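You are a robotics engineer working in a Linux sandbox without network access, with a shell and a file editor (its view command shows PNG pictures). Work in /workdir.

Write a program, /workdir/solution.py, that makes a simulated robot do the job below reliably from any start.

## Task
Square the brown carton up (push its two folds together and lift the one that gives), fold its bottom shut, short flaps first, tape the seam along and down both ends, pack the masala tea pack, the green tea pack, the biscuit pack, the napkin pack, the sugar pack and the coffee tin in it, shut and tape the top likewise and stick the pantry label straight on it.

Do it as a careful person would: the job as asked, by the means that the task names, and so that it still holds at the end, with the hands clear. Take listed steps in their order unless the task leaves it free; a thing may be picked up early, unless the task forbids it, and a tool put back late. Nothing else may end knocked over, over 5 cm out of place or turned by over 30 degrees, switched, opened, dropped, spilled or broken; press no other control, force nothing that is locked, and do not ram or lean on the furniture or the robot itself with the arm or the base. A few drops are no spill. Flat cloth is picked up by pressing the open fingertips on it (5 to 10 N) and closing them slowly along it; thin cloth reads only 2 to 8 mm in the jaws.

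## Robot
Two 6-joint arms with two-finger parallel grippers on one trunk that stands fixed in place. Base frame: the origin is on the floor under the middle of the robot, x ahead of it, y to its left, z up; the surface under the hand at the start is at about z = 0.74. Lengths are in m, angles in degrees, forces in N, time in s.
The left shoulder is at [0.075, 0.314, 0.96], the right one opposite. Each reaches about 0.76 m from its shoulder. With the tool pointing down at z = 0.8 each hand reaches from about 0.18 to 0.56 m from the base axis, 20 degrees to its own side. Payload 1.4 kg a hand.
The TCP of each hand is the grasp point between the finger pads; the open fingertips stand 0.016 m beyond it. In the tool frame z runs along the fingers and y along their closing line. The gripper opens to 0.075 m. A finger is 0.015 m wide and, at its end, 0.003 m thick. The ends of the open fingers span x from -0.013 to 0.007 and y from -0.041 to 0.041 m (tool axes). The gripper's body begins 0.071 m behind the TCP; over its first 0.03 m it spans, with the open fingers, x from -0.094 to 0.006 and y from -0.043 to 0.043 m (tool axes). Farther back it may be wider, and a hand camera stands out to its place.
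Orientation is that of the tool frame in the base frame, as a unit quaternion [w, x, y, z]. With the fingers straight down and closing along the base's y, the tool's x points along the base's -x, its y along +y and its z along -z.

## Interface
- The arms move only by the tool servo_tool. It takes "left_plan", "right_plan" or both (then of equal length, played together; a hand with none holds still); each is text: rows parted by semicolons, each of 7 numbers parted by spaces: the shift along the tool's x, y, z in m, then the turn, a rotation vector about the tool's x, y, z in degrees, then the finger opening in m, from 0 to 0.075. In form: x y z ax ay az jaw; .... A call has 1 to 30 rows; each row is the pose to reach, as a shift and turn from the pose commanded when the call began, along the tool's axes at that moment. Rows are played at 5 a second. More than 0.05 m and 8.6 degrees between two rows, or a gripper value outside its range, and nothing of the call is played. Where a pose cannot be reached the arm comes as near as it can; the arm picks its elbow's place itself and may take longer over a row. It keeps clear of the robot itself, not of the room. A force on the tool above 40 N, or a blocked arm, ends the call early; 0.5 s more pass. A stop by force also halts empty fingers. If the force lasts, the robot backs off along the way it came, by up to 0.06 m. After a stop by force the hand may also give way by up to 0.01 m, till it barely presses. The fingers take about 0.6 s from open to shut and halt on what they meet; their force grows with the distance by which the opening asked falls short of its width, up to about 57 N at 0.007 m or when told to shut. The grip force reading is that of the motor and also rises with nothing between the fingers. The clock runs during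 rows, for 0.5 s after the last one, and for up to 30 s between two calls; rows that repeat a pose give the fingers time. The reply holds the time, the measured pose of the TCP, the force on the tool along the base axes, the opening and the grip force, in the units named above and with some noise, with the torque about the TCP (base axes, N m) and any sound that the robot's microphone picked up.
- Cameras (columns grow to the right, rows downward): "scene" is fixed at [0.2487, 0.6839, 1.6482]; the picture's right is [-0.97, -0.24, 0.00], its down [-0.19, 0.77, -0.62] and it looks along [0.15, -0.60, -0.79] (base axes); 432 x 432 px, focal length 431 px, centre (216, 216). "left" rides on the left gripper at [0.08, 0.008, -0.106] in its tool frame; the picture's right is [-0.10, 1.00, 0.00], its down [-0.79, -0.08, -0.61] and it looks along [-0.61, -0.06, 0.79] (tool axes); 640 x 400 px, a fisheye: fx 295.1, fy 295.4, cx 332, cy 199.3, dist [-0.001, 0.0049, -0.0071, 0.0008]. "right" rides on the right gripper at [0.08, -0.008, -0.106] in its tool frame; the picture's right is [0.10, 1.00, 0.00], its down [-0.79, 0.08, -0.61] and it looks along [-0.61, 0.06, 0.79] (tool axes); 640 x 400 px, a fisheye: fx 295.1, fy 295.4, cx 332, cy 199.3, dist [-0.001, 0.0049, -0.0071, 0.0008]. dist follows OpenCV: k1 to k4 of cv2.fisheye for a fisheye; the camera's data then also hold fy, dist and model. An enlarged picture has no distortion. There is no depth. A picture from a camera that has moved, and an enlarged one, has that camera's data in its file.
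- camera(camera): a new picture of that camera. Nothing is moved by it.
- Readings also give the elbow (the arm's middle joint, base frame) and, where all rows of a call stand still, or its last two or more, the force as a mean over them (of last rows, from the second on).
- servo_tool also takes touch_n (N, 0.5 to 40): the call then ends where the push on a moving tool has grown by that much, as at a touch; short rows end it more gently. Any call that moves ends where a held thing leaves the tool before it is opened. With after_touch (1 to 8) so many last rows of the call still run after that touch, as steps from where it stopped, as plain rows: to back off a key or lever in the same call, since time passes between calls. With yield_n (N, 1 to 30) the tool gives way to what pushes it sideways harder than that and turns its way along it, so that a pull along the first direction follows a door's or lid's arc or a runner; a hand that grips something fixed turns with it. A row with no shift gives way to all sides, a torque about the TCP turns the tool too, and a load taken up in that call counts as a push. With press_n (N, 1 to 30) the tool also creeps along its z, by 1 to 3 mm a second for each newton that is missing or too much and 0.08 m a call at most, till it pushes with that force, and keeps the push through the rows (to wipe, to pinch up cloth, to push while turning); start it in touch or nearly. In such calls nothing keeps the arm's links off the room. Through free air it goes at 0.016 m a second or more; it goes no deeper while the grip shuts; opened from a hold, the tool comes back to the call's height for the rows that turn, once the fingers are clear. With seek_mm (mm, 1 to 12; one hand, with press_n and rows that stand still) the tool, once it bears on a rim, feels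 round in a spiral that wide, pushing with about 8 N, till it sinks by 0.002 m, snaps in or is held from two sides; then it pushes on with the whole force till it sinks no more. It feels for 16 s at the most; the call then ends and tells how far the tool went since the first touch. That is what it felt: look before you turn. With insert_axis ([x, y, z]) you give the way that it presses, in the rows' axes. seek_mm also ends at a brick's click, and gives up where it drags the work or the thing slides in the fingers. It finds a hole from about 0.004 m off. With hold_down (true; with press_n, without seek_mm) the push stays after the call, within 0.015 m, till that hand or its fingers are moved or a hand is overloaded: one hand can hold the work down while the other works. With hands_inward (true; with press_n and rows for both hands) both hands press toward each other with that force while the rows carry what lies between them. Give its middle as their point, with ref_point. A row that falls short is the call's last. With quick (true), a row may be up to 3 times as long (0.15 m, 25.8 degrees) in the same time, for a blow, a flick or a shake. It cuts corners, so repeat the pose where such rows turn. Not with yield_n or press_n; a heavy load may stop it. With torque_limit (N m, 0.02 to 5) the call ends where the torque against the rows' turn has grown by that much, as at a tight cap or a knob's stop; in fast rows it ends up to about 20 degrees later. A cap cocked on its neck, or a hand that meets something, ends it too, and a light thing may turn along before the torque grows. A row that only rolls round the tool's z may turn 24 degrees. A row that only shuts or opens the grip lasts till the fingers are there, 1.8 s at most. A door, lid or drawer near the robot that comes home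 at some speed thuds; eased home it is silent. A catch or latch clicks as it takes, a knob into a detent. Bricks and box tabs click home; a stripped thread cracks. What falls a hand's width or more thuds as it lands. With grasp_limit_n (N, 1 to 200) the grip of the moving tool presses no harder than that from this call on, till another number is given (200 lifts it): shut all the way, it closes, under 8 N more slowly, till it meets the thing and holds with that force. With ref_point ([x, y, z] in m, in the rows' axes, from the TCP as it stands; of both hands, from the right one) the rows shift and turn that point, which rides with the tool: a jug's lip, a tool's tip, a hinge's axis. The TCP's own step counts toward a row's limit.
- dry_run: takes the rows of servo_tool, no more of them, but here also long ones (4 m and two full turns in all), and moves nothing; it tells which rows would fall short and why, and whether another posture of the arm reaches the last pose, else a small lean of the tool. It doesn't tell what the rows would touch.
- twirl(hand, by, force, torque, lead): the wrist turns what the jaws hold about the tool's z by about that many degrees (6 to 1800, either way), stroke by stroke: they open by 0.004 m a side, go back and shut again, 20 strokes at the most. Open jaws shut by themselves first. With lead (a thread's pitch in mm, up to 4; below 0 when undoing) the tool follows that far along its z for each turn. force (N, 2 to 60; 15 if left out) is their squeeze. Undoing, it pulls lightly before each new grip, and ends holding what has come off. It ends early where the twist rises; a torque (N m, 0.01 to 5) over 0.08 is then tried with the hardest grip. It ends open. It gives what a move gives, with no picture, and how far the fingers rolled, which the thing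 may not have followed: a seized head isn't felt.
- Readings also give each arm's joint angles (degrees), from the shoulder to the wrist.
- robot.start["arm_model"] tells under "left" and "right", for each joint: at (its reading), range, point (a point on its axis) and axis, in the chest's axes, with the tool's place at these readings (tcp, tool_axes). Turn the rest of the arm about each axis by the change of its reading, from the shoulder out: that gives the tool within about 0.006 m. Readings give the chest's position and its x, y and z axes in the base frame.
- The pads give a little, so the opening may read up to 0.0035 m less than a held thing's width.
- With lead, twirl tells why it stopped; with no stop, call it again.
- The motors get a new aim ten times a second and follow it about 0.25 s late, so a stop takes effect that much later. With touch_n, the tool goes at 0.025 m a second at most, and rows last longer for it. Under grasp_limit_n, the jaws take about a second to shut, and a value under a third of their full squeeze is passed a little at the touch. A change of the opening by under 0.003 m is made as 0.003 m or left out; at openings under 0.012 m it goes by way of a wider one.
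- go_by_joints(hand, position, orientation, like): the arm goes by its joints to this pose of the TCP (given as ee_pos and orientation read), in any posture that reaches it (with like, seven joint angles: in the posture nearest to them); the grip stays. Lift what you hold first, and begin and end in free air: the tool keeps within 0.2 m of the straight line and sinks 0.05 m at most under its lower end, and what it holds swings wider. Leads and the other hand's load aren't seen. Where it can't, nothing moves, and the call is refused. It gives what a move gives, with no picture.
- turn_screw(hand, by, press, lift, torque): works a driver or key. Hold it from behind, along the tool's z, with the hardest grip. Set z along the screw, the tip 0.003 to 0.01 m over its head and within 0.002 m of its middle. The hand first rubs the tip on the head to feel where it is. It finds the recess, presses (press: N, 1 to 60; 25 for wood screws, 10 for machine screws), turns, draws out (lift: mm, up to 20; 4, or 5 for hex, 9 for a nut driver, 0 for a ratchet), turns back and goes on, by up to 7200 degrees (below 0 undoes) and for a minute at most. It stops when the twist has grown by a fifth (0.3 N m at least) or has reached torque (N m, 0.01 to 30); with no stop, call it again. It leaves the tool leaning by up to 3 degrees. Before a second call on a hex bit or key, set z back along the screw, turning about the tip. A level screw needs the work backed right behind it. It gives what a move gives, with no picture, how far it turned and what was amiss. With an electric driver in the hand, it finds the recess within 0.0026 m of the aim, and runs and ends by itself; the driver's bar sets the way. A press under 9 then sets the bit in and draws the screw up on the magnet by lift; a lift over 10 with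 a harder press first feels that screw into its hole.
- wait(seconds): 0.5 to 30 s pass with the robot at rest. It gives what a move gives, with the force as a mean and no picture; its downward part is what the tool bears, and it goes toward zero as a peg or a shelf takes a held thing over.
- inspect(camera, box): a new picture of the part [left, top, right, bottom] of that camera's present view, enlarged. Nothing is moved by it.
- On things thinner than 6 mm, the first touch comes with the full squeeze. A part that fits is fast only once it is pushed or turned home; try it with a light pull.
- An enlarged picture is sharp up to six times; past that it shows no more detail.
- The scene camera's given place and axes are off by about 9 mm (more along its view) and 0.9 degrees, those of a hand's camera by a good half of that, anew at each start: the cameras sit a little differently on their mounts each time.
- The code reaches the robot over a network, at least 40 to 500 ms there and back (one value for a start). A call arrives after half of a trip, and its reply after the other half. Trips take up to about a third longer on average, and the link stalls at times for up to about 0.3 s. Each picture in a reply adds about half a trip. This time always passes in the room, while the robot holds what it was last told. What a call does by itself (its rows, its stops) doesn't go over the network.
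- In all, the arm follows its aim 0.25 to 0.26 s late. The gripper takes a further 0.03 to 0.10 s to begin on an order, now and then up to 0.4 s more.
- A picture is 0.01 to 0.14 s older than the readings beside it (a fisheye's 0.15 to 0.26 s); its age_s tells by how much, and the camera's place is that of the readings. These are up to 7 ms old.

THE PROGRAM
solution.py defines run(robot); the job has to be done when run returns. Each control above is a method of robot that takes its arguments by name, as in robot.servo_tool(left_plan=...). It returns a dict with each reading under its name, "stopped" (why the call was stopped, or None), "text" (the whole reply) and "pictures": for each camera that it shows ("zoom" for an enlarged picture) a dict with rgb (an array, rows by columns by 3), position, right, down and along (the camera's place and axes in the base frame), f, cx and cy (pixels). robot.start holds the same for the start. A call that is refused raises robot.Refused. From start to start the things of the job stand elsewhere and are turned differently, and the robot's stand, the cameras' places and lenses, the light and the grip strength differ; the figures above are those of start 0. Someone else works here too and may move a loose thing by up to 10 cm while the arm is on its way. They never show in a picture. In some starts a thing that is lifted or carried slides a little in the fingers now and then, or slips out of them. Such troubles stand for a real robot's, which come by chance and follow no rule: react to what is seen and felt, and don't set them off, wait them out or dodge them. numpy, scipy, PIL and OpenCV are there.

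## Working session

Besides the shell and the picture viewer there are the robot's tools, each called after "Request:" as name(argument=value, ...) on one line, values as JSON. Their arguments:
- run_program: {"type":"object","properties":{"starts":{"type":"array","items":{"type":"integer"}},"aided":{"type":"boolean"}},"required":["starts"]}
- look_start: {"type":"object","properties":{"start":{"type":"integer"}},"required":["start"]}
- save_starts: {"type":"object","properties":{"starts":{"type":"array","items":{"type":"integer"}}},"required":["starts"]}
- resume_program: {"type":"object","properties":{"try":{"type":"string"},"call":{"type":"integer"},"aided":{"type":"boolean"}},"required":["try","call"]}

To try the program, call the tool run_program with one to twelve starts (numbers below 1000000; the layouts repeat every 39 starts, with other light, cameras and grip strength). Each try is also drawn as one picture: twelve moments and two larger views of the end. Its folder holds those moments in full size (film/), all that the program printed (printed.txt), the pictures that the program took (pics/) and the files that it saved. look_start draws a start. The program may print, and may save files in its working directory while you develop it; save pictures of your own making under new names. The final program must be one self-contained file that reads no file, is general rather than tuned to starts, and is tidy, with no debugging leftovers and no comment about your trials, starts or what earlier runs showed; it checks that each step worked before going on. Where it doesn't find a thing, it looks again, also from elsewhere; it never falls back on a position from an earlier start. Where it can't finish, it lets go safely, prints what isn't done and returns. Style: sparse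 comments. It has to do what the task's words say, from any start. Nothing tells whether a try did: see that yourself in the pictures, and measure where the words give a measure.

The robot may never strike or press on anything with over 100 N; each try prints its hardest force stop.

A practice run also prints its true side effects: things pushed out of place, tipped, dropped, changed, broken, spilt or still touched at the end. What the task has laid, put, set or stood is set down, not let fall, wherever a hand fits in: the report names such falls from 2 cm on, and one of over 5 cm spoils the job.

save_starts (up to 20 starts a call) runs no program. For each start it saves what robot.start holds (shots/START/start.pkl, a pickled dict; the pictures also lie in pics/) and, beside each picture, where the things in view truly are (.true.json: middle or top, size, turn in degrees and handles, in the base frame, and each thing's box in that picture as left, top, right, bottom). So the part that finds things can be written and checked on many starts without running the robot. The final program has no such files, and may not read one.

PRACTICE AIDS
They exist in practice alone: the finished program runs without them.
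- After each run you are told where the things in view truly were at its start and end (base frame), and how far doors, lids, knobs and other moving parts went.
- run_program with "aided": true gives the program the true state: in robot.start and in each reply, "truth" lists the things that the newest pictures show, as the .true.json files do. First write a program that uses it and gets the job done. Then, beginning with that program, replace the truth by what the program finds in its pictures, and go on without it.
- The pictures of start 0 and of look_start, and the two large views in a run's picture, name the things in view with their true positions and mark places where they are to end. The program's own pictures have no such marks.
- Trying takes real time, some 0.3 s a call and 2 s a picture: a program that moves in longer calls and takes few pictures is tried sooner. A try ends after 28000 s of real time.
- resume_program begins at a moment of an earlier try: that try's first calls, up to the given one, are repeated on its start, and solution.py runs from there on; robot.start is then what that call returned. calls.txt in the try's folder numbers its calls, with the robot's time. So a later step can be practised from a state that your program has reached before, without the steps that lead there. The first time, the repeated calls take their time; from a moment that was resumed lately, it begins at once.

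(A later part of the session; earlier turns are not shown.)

```bash
cd /workdir && wc -l src/*.py exp/dev*.py exp/steps.py
```

```text
  229 src/a_base.py
   42 src/a_view.py
  177 src/b_motion.py
  148 src/c_calibrate.py
  198 src/d_vision.py
   33 src/e_carton.py
   95 src/f_scene.py
  133 src/g_flaps.py
  156 exp/dev.py
   47 exp/dev2.py
  111 exp/steps.py
 1369 total
```

```bash
cd /workdir && cat src/a_base.py src/a_view.py
```

```text
import itertools
import math

import cv2
import numpy as np
from scipy.linalg import block_diag
from scipy.optimize import least_squares
from scipy.sparse import coo_matrix
from scipy.sparse.csgraph import connected_components
from scipy.spatial.transform import Rotation

TABLE = 0.74
OPEN = 0.075
HANDS = ('left', 'right')
X, Y, Z = np.eye(3)


def vec(*a):
    return np.array(a, float)


def unit(v):
    return np.asarray(v, float) / np.linalg.norm(v)


def cross(a, b):
    return vec(a[1] * b[2] - a[2] * b[1], a[2] * b[0] - a[0] * b[2], a[0] * b[1] - a[1] * b[0])


def sind(a):
    return math.sin(math.radians(a))


def cosd(a):
    return math.cos(math.radians(a))


def rot(axis, degrees):
    return Rotation.from_rotvec(unit(axis) * math.radians(degrees)).as_matrix()


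def rotvec(R):
    return Rotation.from_matrix(R).as_rotvec()


def from_rotvec(w):
    return Rotation.from_rotvec(w).as_matrix()


def angle(Ra, Rb):
    return math.degrees(np.linalg.norm(rotvec(Ra.T @ Rb)))


def frame(z, x=None, y=None):
    """Axes with the given z and, as nearly as possible, the given x or y."""
    z = unit(z)
    y = unit(cross(z, x)) if y is None else unit(y - z * (z @ y))
    return np.column_stack([cross(y, z), y, z])


def leaned(azimuth=0.0, tilt=0.0, roll=0.0):
    """Fingers down, then tilted so that they point toward the azimuth."""
    return rot(Z, azimuth) @ rot(Y, -tilt) @ frame(-Z, x=-X) @ rot(Z, roll)


def skew(v):
    return np.cross(np.eye(3), np.asarray(v)[..., None, :])


def wrap(a, period=360.0):
    return (a + period / 2) % period - period / 2


class Pose:
    def __init__(self, p, R=None):
        self.p = np.array(p, float)
        self.R = np.eye(3) if R is None else np.array(R, float)

    def __matmul__(self, other):
        if isinstance(other, Pose):
            return Pose(self.p + self.R @ other.p, self.R @ other.R)
        return np.asarray(other, float) @ self.R.T + self.p

    def inv(self):
        return Pose(-self.R.T @ self.p, self.R.T)

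    def shifted(self, d):
        return Pose(self.p + d, self.R)

    def toward(self, other, t):
        return Pose(self.p + t * (other.p - self.p), self.R @ from_rotvec(t * rotvec(self.R.T @ other.R)))

    def __repr__(self):
        return f'{np.round(self.p, 4).tolist()} x{np.round(self.R[:, 0], 2).tolist()} z{np.round(self.R[:, 2], 2).tolist()}'


class Arm:
    """Closed-form inverse kinematics, with the lengths taken from the robot's own arm model."""
    USED = [0, 1, 3, 4, 5, 6]
    STIFFNESS = vec(80, 80, 80, 10, 10, 10)

    def __init__(self, model, chest):
        q = np.array(model['at'], float)[self.USED]
        self.lo, self.hi = np.array(model['range'], float)[self.USED].T
        p = np.array(model['point'], float)[self.USED] + chest
        a = np.array([unit(model['axis'][i]) for i in self.USED])
        tool = Pose(np.array(model['tcp']) + chest, frame(model['tool_axes'][2], x=model['tool_axes'][0]))
        wrist = p[4] + a[4] * ((p[5] - p[4]) @ a[4])
        self.side = -np.sign(a[0][2])
        self.base = vec(p[0][0], p[0][1], p[1][2])
        self.offset = np.linalg.norm(p[1] - self.base)
        self.upper, self.fore, self.link = (np.linalg.norm(d) for d in (p[2] - p[1], p[3] - p[2], wrist - p[3]))
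        self.wrist = tool.inv() @ wrist
        self.crook = q[1] + q[2] - math.degrees(math.acos((p[3] - p[2])[2] / self.fore))
        self.zero, self.stand = np.zeros(6), Pose(0 * Z)

    def misread(self, q):
        """By how much the joints truly stand beyond their readings: zero errors, sag and play."""
        pose, points, axes = self.chain(q)
        torque = (axes * np.cross(pose @ vec(-0.035, 0, -0.11) - points, -6.9 * Z)).sum(1)
        torque[1] += axes[1] @ cross(points[2] + points[3] - 2 * points[1], -14 * Z)
        return self.zero + vec(0, 0.05, 0.08, 0.27, 0.65, 0.5) * torque + vec(0, 0, 0, 0.04, 0.08, 0.1) * np.tanh(torque / 0.05)

    def true(self, read):
        q = self.solve(read)[0]
        return self.stand @ self.chain(q + self.misread(q))[0] @ self.chain(q)[0].inv() @ read

    def read(self, true):
        true = self.stand.inv() @ true
        q = self.solve(true)[0]
        return self.chain(q - self.misread(q))[0] @ self.chain(q)[0].inv() @ true

    def solve(self, pose):
        """Joint angles for a pose and their least distance from the limits (below 0: out of reach)."""
        w = pose @ self.wrist - self.base
        heading = math.atan2(w[1], w[0])
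        c, s = math.cos(heading), math.sin(heading)
        x, _, z = (pose.R.T @ np.array([[c, -s, 0], [s, c, 0], [0, 0, 1]]))
        pitch = math.atan2(z[0], z[2]) % (2 * math.pi)
        yaw = math.asin(max(-1.0, min(1.0, z[1])))
        b = vec(-math.cos(pitch), 0, math.sin(pitch))
        roll = math.atan2(cross(x, -b) @ z, -x @ b)
        r = math.hypot(w[0], w[1]) - self.offset - self.link * math.sin(pitch)
        h = w[2] - self.link * math.cos(pitch)
        k = (r * r + h * h - self.upper ** 2 - self.fore ** 2) / (2 * self.upper * self.fore)
        bend = math.acos(max(-1.0, min(1.0, k)))
        lift = math.atan2(r, h) - math.atan2(self.fore * math.sin(bend), self.upper + self.fore * math.cos(bend))
        q = np.degrees([-self.side * heading, lift, bend, pitch - lift - bend, self.side * yaw, self.side * roll])
        q += (0, 0, self.crook, -self.crook, 90, 0)
        return q, min((q - self.zero - self.lo).min(), (self.hi - q + self.zero).min(), 150 * (0.985 - k))

    def within(self, q, margin):
        return np.clip(q, self.lo + self.zero + margin, self.hi + self.zero - margin)

    def margin(self, *poses):
        return min(self.solve(p)[1] for p in poses)

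    def nearest(self, pose):
        q, margin = self.solve(pose)
        return pose if margin > 2.5 else self.chain(self.within(np.maximum(q, (-999, -999, 25, -999, -999, -999)), 2.5))[0]

    def chain(self, q):
        """The tool's pose, the joints' places and their axes."""
        heading, lift, bend, wrist, yaw, roll = np.radians(q - (0, 0, self.crook, -self.crook, 90, 0))
        heading, yaw, roll = -self.side * heading, self.side * yaw, self.side * roll
        r, n = vec(math.cos(heading), math.sin(heading), 0), vec(-math.sin(heading), math.cos(heading), 0)
        points = [self.base, self.base + self.offset * r]
        for pitch, length in ((lift, self.upper), (lift + bend, self.fore), (lift + bend + wrist, self.link)):
            a = math.sin(pitch) * r + math.cos(pitch) * Z
            points.append(points[-1] + length * a)
        b = cross(a, n)
        z = math.cos(yaw) * a + math.sin(yaw) * n
        R = frame(z, x=math.sin(roll) * cross(z, b) - math.cos(roll) * b)
        axes = [-self.side * Z, n, n, n, self.side * b, -self.side * z]
        return Pose(points[-1] - R @ self.wrist, R), np.array(points + points[-1:]), np.array(axes)

    def forward(self, q):
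        """The tool's pose and the Jacobian (6 x 6, per radian, about the TCP)."""
        pose, points, axes = self.chain(q)
        return pose, np.vstack([np.cross(axes, pose.p - points).T, axes.T])

    def give(self, pose, direction):
        """How far the TCP yields for each newton in this direction."""
        J = self.forward(self.solve(pose)[0])[1][:3]
        return np.linalg.norm(J @ (direction @ J / self.STIFFNESS))

    def balls(self, q, shape):
        """Balls (x, y, z, radius) that cover the hand of this shape and the arm from the elbow on."""
        pose, points, _ = self.chain(q)
        links = np.vstack([np.linspace(points[2], points[3], 6), np.linspace(points[3], points[4], 3)[1:]])
        return np.vstack([np.c_[pose @ shape[:, :3], shape[:, 3]], np.c_[links, np.full(len(links), 0.042)]])

    def braced(self, pose, loads):
        """The command under which the soft joints rest at this pose with these (point, force) loads on the hand."""
        q = self.solve(pose)[0]
        reached, J = self.forward(q)
        torque = sum(J.T @ np.r_[f, cross(p - pose.p, f)] for p, f in loads)
        bend = torque / self.STIFFNESS
        bend *= min(1.0, 0.08 / (np.linalg.norm(J[:3] @ bend) + 1e-9))
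        return self.chain(q - np.degrees(bend))[0] @ reached.inv() @ pose


def finger_points(jaw):
    rows = [(0.016, -0.013, 0.003), (0.004, -0.022, 0.004), (-0.008, -0.033, 0.006), (-0.021, -0.045, 0.009),
            (-0.035, -0.060, 0.014), (-0.053, -0.100, 0.030)]
    return np.array([(x, s * (jaw / 2 + t * w), z) for z, back, t in rows for s in (1, -1)
                     for x, w in ((0.007, 1), ((0.007 + back) / 2, 1), (back, 0.4 if z < 0.01 else 1))])


def hand_shape(jaw):
    """Balls (x, y, z, radius) in the tool frame: fingers, rails, motor and camera."""
    fingers = finger_points(jaw)
    rails = [(x, y, -0.075, 0.016) for x in (-0.085, -0.06, -0.035, -0.009) for y in (-0.034, 0, 0.034)]
    motor = [(-0.044, 0, z, 0.032) for z in (-0.11, -0.14, -0.17, -0.195)]
    camera = [(0.02, 0, -0.115, 0.012), (0.05, 0, -0.125, 0.012), (0.085, 0, -0.12, 0.022)]
    return np.vstack([np.c_[fingers, np.zeros(len(fingers))], rails, motor, camera])


def gap(balls, boxes):
    """The least distance from balls to boxes, each given as (pose, half sizes)."""
    if not boxes:
        return 1.0
    p, R, half = (np.array(a) for a in zip(*[(pose.p, pose.R, size) for pose, size in boxes]))
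    d = np.abs((balls[None, :, :3] - p[:, None]) @ R) - half[:, None]
    return (np.linalg.norm(np.maximum(d, 0), axis=2) + np.minimum(d.max(2), 0) - balls[:, 3]).min()


def gap_between(a, b):
    return (np.linalg.norm(a[:, None, :3] - b[None, :, :3], axis=2) - a[:, 3:] - b[:, 3]).min()


class View:
    """A picture and the camera that took it."""

    def __init__(self, picture):
        self.rgb = np.ascontiguousarray(picture['rgb'][..., :3])
        self.pose = Pose(picture['position'], frame(picture['along'], x=picture['right']))
        self.f = vec(picture['f'], picture.get('fy', picture['f']))
        self.c = vec(picture['cx'], picture['cy'])
        self.k = np.array(picture['dist'], float) if picture.get('model') == 'fisheye' else None

    def bend(self, t):
        s = t * t
        return t * (1 + s * (self.k[0] + s * (self.k[1] + s * (self.k[2] + s * self.k[3]))))

    def project(self, points, pose=None):
        pose = pose or self.pose
        v = (np.asarray(points, float) - pose.p) @ pose.R
        if self.k is None:
            return v[..., :2] / np.maximum(v[..., 2:], 1e-3) * self.f + self.c
        r = np.linalg.norm(v[..., :2], axis=-1, keepdims=True) + 1e-12
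        return v[..., :2] / r * self.bend(np.minimum(np.arctan2(r, v[..., 2:]), 1.5)) * self.f + self.c

    def rays(self, pixels):
        m = (np.asarray(pixels, float) - self.c) / self.f
        if self.k is None:
            v = np.concatenate([m, np.ones_like(m[..., :1])], -1)
            return v / np.linalg.norm(v, axis=-1, keepdims=True) @ self.pose.R.T
        r = np.linalg.norm(m, axis=-1, keepdims=True) + 1e-12
        t = r.copy()
        for _ in range(6):
            t += r - self.bend(t)
        return np.concatenate([m / r * np.sin(t), np.cos(t)], -1) @ self.pose.R.T

    def on_level(self, pixels, z):
        d = self.rays(pixels)
        return self.pose.p + d * ((z - self.pose.p[2]) / np.minimum(d[..., 2:], -1e-3))

    def sample(self, points, image=None):
        px = self.project(points).astype(np.float32)
        return cv2.remap(self.rgb if image is None else image, px[..., 0], px[..., 1], cv2.INTER_LINEAR)
```

```bash
cd /workdir && cat src/b_motion.py src/c_calibrate.py
```

```text
FRAME = [(Pose([0.5, 0, TABLE - 0.1]), vec(0.45, 1, 0.1)), (Pose([0.0, 0, 0.872]), vec(0.158, 0.45, 0.023)),
         (Pose([-0.04, 0, 1.3]), vec(0.03, 0.04, 0.5))] + [(Pose([0.06, y, 0.95]), vec(0.05, 0.05, 0.06)) for y in (0.3, -0.3)]


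class Failed(Exception):
    pass


class Rig:
    """Both arms: keeps the commanded poses and turns waypoints into rows."""

    def __init__(self, robot):
        self.robot = robot
        self.last, self.ended = robot.start, None
        chest = np.array(robot.start['chest position'])
        self.arm = {h: Arm(robot.start['arm_model'][h], chest) for h in HANDS}
        self.given = {h: self.reading(h).inv() @ View(robot.start['pictures'][h]).pose for h in HANDS}
        self.mount = dict(self.given)
        self.sent = {h: self.reading(h) for h in HANDS}
        self.cmd = {h: self.pose(h) for h in HANDS}
        self.jaw = {h: min(OPEN, self.width(h)) for h in HANDS}
        self.load = {h: None for h in HANDS}
        self.feel()

    def feel(self):
        self.balls = {h: self.arm[h].balls(self.joints(h), self.shape(h)) for h in HANDS}

    def pose(self, hand):
        return self.arm[hand].true(self.reading(hand))

    def reading(self, hand):
        w, x, y, z = self.last[hand + '_orientation']
        return Pose(self.last[hand + '_ee_pos'], Rotation.from_quat([x, y, z, w]).as_matrix())

    def joints(self, hand):
        return self.arm[hand].solve(self.pose(hand))[0]

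    def width(self, hand):
        return self.last[hand + '_gripper_width']

    def force(self, hand):
        return np.array(self.last[hand + '_wrist_force'])

    def move(self, left=None, right=None, speed=0.15, spin=40.0, **options):
        """Each hand gets a list of waypoints: a pose, an opening, or (pose, opening). Both lists are played in step."""
        plans = {h: p if isinstance(p, list) else [p] for h, p in (('left', left), ('right', right)) if p is not None}
        rows = {h: [] for h in plans}
        at = {h: (self.cmd[h], self.jaw[h]) for h in plans}
        for k in range(max(len(p) for p in plans.values())):
            goal, n = {}, 1
            for h, plan in plans.items():
                w = plan[k] if k < len(plan) else None
                goal[h] = at[h] if w is None else w if isinstance(w, tuple) else (w, at[h][1]) if isinstance(w, Pose) else (at[h][0], w)
                n = max(n, np.linalg.norm(goal[h][0].p - at[h][0].p) / (0.2 * min(speed, 0.235)),
                        angle(goal[h][0].R, at[h][0].R) / (0.2 * min(spin, 41.0)))
            n = math.ceil(n - 1e-6)
            for h in plans:
                (a, ja), (b, jb) = at[h], goal[h]
                rows[h] += [(self.arm[h].nearest(a.toward(b, i / n)), ja + (jb - ja) * i / n) for i in range(1, n + 1)]
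            at = goal
        rows = self.smoothed(rows)
        total = len(next(iter(rows.values())))
        size = math.ceil(total / math.ceil(total / 30))
        for first in range(0, total, size):
            if self.play({h: r[first:first + size] for h, r in rows.items()}, **options):
                break
        return self.ended

    def smoothed(self, rows):
        """Splits the steps that have grown too long where a pose was out of reach."""
        out = {h: [(self.cmd[h], None)] for h in rows}
        for step in zip(*rows.values()):
            ends = {h: (out[h][-1][0], *row) for h, row in zip(rows, step)}
            n = math.ceil(max(max(np.linalg.norm(b.p - a.p) / 0.048, angle(a.R, b.R) / 8.3, 0.1) for a, b, _ in ends.values()))
            for h, (a, b, jaw) in ends.items():
                out[h] += [(a.toward(b, i / n), jaw) for i in range(1, n + 1)]
        return {h: r[1:] for h, r in out.items()}

    def play(self, rows, **options):
        for h, part in rows.items():
            back = self.sent[h].inv()
            steps = [(back @ self.arm[h].read(pose), jaw) for pose, jaw in part]
            options[h + '_plan'] = '; '.join(
                ' '.join(f'{v:.5f}' for v in (*s.p, *np.degrees(rotvec(s.R)), min(max(jaw, 0), OPEN))) for s, jaw in steps)
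        self.last = self.robot.servo_tool(**options)
        self.ended = self.last['stopped'] or next((f'{k}: {v}' for k, v in self.last.items() if 'out of reach' in k), None)
        for h, part in rows.items():
            self.cmd[h], self.jaw[h] = part[-1]
            self.sent[h] = self.arm[h].read(self.cmd[h])
            if self.ended:
                self.rebase(h)
        self.feel()
        return self.ended

    def rebase(self, hand):
        self.cmd[hand], self.sent[hand] = self.pose(hand), self.reading(hand)

    def shape(self, hand, jaw=None):
        own = hand_shape(self.jaw[hand] if jaw is None else jaw)
        return own if self.load[hand] is None else np.vstack([own, self.load[hand]])

    def room(self, hand, q, boxes, shape=None):
        """How far the arm at these joint angles stays from the boxes, the robot and the other arm."""
        other = HANDS[hand == 'left']
        balls = self.arm[hand].balls(q, self.shape(hand) if shape is None else shape)
        return min(gap(balls, boxes + FRAME), gap_between(balls, self.balls[other]) - 0.01)

    def travel(self, hand, goal, boxes, jaw=None, speed=0.2, spin=40.0):
        """Goes to a pose by the joints, round whatever is in the way."""
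        arm, jaw = self.arm[hand], self.jaw[hand] if jaw is None else jaw
        shape = self.shape(hand, max(jaw, self.jaw[hand]))
        a, b = (arm.within(arm.solve(p)[0], 1) for p in (self.cmd[hand], goal))
        ends = [self.room(hand, q, boxes, shape) - 0.003 for q in (a, b)]

        def steps(*way):
            return np.vstack([np.linspace(p, q, int(np.abs(q - p).max() / 4) + 2)[1:] for p, q in zip(way, way[1:])])

        def short(way, limit):
            worst = 0.0
            for q in steps(*way)[::-1]:
                wanted = min(0.025, *[end + 0.0006 * np.abs(q - p).max() for end, p in zip(ends, (a, b))])
                worst = max(worst, wanted - self.room(hand, q, boxes, shape))
                if worst > limit:
                    break
            return worst

        way, worst = (a, b), short((a, b), 1.0)
        random = np.random.default_rng(0)
        for k in range(400):
            if worst <= 0:
                break
            spread = (10 + k / 10) * random.normal(size=6) + vec(0, -0.5, -0.5, 0, 0, 0) * (10 + k / 10)
            vias = [(a + b) / 2 + spread] if k % 2 else [a + spread * random.random(), b + spread * random.random()]
            trial = (a, *[arm.within(q, 3) for q in vias], b)
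            if all(arm.margin(arm.chain(q)[0]) > 0 and q[2] > 35 for q in trial[1:-1]) and (lack := short(trial, worst)) < worst:
                way, worst = trial, lack
        if worst > 0.02:
            raise Failed(f'no free way for the {hand} hand')
        poses = [arm.chain(q)[0] for q in steps(*way)[1:-1:2]] + [goal]
        self.move(**{hand: [(p, jaw) for p in poses]}, speed=speed, spin=spin)
        astray = np.linalg.norm(self.pose(hand).p - goal.p) > 0.007 or angle(self.pose(hand).R, goal.R) > 2.5
        if astray and not self.ended and self.load[hand] is None:
            self.rebase(hand)
            self.move(**{hand: goal}, speed=0.08)
        return self.ended

    def touch(self, hand, direction, reach, step=0.005):
        """Steps along a direction till the hand no longer follows. False if nothing was met."""
        start, stuck = self.cmd[hand], 0.0
        for k in range(1, round(reach / step) + 1):
            before = self.pose(hand).p
            self.move(**{hand: start.shifted(k * step * direction)}, speed=0.05)
            went = (self.pose(hand).p - before) @ direction
            stuck = stuck + step - went if went < 0.5 * step else 0.0
            if self.ended or stuck > 0.0065 and k > 2:
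                return True
        return False

    def look(self, hand):
        view = View(self.robot.camera(camera=hand)['pictures'][hand])
        view.hand, view.jaw, view.read = hand, self.width(hand), view.pose @ self.given[hand].inv()
        return self.place(view)

    def place(self, view):
        """Gives a hand's picture the true pose of its camera and a mask of what the gripper leaves free."""
        mount = self.mount[view.hand]
        view.pose = self.arm[view.hand].true(view.read) @ mount
        rows, columns = np.indices(view.rgb.shape[:2])
        hidden = (np.hypot(columns - view.c[0], rows - view.c[1]) > 308).astype(np.uint8)
        fingers = finger_points(view.jaw)
        body = [(x, y, z) for x in (-0.098, 0.008) for y in np.linspace(-0.05, 0.05, 5) for z in (-0.068, -0.085, -0.16)]
        for part in [np.vstack([fingers[s * fingers[:, 1] > 0], (0.008, s * (view.jaw / 2 + 0.032), -0.058)]) for s in (1, -1)] + [body]:
            cv2.fillConvexPoly(hidden, cv2.convexHull(np.round(view.project(part, mount)).astype(np.int32)), 1)
        view.free = cv2.dilate(hidden, np.ones((7, 7), np.uint8)) == 0
        return view


SURVEY = [(0.24, -0.01, 1.08, -15, 30, -45), (0.25, -0.04, 1.11, -45, 30, -30), (0.40, -0.02, 1.08, -30, 30, 0),
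          (0.37, 0.12, 0.90, -30, 60, 45), (0.23, 0.24, 1.02, 15, 10, 15), (0.24, 0.43, 1.09, 0, 30, 30),
          (0.31, 0.46, 1.01, -15, 40, -45)]
UNKNOWN = [(Pose([0.5, 0, 0.75]), vec(0.4, 0.9, 0.07)), (Pose([0.86, 0, 0.9]), vec(0.32, 0.9, 0.13))]


def sided(hand, x, y, z, azimuth, tilt, roll):
    """A pose of the left hand, or its mirror image for the right one."""
    s = 1 if hand == 'left' else -1
    return Pose([x, s * y, z], leaned(s * azimuth, tilt, s * roll))


def tracks(views):
    """Features seen in several pictures: for each sighting the picture, the feature and the ray in the camera's axes."""
    sift, found = cv2.SIFT_create(1500, contrastThreshold=0.02), []
    for view in views:
        mask = cv2.erode(view.free.astype(np.uint8), np.ones((19, 19), np.uint8))
        points, marks = sift.detectAndCompute(cv2.cvtColor(view.rgb, cv2.COLOR_RGB2GRAY), mask)
        rays = view.rays(np.array([p.pt for p in points]) - 0.25)
        found.append((np.sqrt(marks / marks.sum(1, keepdims=True)), rays, rays @ view.pose.R))
    first = np.cumsum([0] + [len(f[0]) for f in found])
    links = []
    for i, j in itertools.combinations(range(len(views)), 2):
        likeness = found[i][0] @ found[j][0].T
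        b, apart = likeness.argmax(1), np.maximum(1 - np.sort(likeness, 1)[:, -2:], 0)
        plane = np.cross(found[i][1], found[j][1][b]) @ unit(views[j].pose.p - views[i].pose.p)
        a = np.flatnonzero((apart[:, 1] < 0.64 * apart[:, 0]) & (likeness.argmax(0)[b] == np.arange(len(b))) & (np.abs(plane) < 0.25))
        if len(a) >= 10:
            ra, rb = found[i][2][a], found[j][2][b[a]]
            fits = cv2.findEssentialMat(ra[:, :2] / ra[:, 2:], rb[:, :2] / rb[:, 2:], np.eye(3), cv2.RANSAC, 0.999, 0.004)[1]
            if fits is not None and fits.sum() >= 10:
                links += [(first[i] + k, first[j] + b[k]) for k in a[fits[:, 0] > 0]]
    if len(links) < 100:
        raise Failed('the cameras see too little to check the arms by')
    group = connected_components(coo_matrix((np.ones(len(links)), np.array(links).T), (first[-1],) * 2), directed=False)[1]
    camera = np.repeat(np.arange(len(views)), np.diff(first))
    count = np.zeros((group.max() + 1, len(views)), int)
    np.add.at(count, (group, camera), 1)
    keep = ((count.sum(1) >= 2) & (count.max(1) == 1))[group]
    return camera[keep], np.unique(group[keep], return_inverse=True)[1], np.vstack([f[2] for f in found])[keep]


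def fingertips(rig, views):
    """Both fingertips in the tool frame, with the rays to them in the camera's axes."""
    view, pairs = views[0], []
    grey = np.percentile([v.rgb.max(2) for v in views], 70, axis=0).astype(np.float32)
    for s in (1, -1):
        tip = vec(0.007, s * (view.jaw / 2 + 0.0015), 0.016)
        corner = np.round(view.project(tip, rig.mount[view.hand])).astype(int) - 35
        patch = cv2.resize(grey[corner[1]:corner[1] + 90, corner[0]:corner[0] + 70], None, fx=4, fy=4, interpolation=cv2.INTER_CUBIC)
        dark = patch < 0.45 * np.percentile(patch, 4) + 0.55 * np.percentile(patch, 40)
        parts = cv2.connectedComponents(dark.astype(np.uint8))[1]
        rows, columns = np.nonzero(parts == np.bincount(parts[dark]).argmax())
        end = rows < rows.min() + 8
        pairs.append((tip, view.rays(corner + vec(columns[end].mean(), rows.min()) / 4 - 0.375) @ view.pose.R))
    return pairs


def lowest(pose, jaw=0.0):
    """The fingertip corner that is nearest to the table."""
    corners = pose @ finger_points(jaw)[:6]
    return corners[corners[:, 2].argmin()]


def calibrate(rig, views, touches=()):
    """Fits the arms' and the cameras' errors to pictures and to touches of the table. Returns the points that were seen."""
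    camera, point, ray = tracks(views)
    tips = {h: fingertips(rig, [v for v in views if v.hand == h and v.jaw > 0.07]) for h in HANDS}
    n, m = len(views), point.max() + 1
    spread = np.r_[np.radians([1.0, 0.6, 0.7, 2.5, 2, 2]), [0.005] * 3, [0.007] * 3, [0.005] * 3, [0.007] * 3]
    prior = np.r_[spread, spread, np.tile([0.001] * 3 + [0.0025] * 3, n)] ** -2.0
    x, places = np.zeros(len(prior)), None

    def summed(terms, *index, shape):
        total = np.zeros(shape + terms.shape[1:])
        np.add.at(total, index, terms)
        return total

    def sway(hand, tool, place):
        """How a place on the hand shifts and turns with the errors of its arm."""
        arm, k, D = rig.arm[hand], 18 * (hand == 'right'), np.zeros((6, len(x)))
        D[:, k:k + 6] = np.block([[np.eye(3), -skew(place - tool.p)], [np.zeros((3, 3)), np.eye(3)]]) @ arm.forward(arm.solve(tool)[0])[1]
        D[:, k + 6:k + 12] = np.block([[np.eye(3), -skew(place - arm.base)], [np.zeros((3, 3)), np.eye(3)]])
        return D

    for step in range(36):
        H, g, A = np.diag(prior), -prior * x, np.c_[np.zeros((6 * n, 36)), np.eye(6 * n)]
        for k, h in ((0, 'left'), (18, 'right')):
            arm = rig.arm[h]
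            arm.zero, arm.stand = np.degrees(x[k:k + 6]), Pose(arm.base + x[k + 6:k + 9], from_rotvec(x[k + 9:k + 12])) @ Pose(-arm.base)
            rig.mount[h] = rig.given[h] @ Pose(x[k + 12:k + 15], from_rotvec(x[k + 15:k + 18]))
            for tip, seen in tips[h]:
                t = rig.mount[h].inv() @ tip
                J = (np.eye(3) - np.outer(seen, seen)) @ np.c_[-np.eye(3), skew(t)] / 0.0005
                H[k + 12:k + 18, k + 12:k + 18] += J.T @ J
                g[k + 12:k + 18] -= J.T @ t / 0.0005
        for hand, read in touches:
            tool = rig.arm[hand].true(read)
            J, sunk = sway(hand, tool, lowest(tool))[2], TABLE - lowest(tool)[2]
            weight = 1 / (0.001 ** 2 + (step > 10) * sunk ** 2 / 4)
            H, g = H + weight * np.outer(J, J), g + weight * sunk * J
        P, R = np.zeros((n, 3)), np.zeros((n, 3, 3))
        for i, view in enumerate(views):
            tool, k, slack = rig.arm[view.hand].true(view.read), 18 * (view.hand == 'right'), x[36 + 6 * i:42 + 6 * i]
            eye = tool @ rig.mount[view.hand]
            A[6 * i:6 * i + 6] += sway(view.hand, tool, eye.p)
            A[6 * i:6 * i + 6, k + 12:k + 18] = np.kron(np.eye(2), eye.R)
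            P[i], R[i] = eye.p + slack[:3], from_rotvec(slack[3:]) @ eye.R
        sight = np.einsum('nij,nj->ni', R[camera], ray)
        if places is None:
            across = np.eye(3) - sight[:, :, None] * sight[:, None]
            places = np.linalg.solve(summed(across, point, shape=(m,)) + 0.003 * np.eye(3),
                                     summed(across @ P[camera, :, None], point, shape=(m,)) + 0.003 * vec(0.6, 0, 0.8)[:, None])[..., 0]
        d = places[point] - P[camera]
        far = np.linalg.norm(d, axis=1)[:, None]
        miss, scale = d / far - sight, max(0.08 * 0.85 ** step, 0.002)
        weight = 1 / (scale ** 2 + (miss ** 2).sum(1))[:, None, None]
        Jp = (np.eye(3) - d[:, :, None] * d[:, None] / far[..., None] ** 2) / far[..., None]
        Jc = np.concatenate([-Jp, skew(sight)], 2)
        Tc, Tp = weight * Jc.transpose(0, 2, 1), weight * Jp
        V = np.linalg.inv(summed(Tp @ Jp, point, shape=(m,)) + 30 * np.eye(3))
        W = summed(Tc @ Jp, point, camera, shape=(m, n)).reshape(m, 6 * n, 3)
        gp, WV = -summed(Tp @ miss[..., None], point, shape=(m,)), W @ V
        S = block_diag(*summed(Tc @ Jc, camera, shape=(n,))) - np.tensordot(WV, W, ([0, 2], [0, 2]))
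        gc = -summed(Tc @ miss[..., None], camera, shape=(n,)).ravel() - (WV @ gp).sum(0)[:, 0]
        dx = np.linalg.solve(H + A.T @ S @ A, g + A.T @ gc)
        x += dx
        places += (V @ (gp - (A @ dx @ W)[..., None]))[..., 0]
    for h in HANDS:
        rig.cmd[h] = rig.arm[h].true(rig.sent[h])
    for view in views:
        rig.place(view)
    sharp = np.linalg.norm(miss, axis=1) < 0.005
    return places[np.bincount(point, sharp) >= 3]


def survey(rig):
    """Each hand takes pictures of the table from a round of postures and ends at its own side."""
    views = []
    for hand in HANDS:
        rig.travel(hand, sided(hand, *SURVEY[-1]), UNKNOWN, jaw=OPEN)
    for hand in HANDS:
        for posture in SURVEY:
            rig.travel(hand, sided(hand, *posture), UNKNOWN)
            views.append(rig.look(hand))
    return views
```

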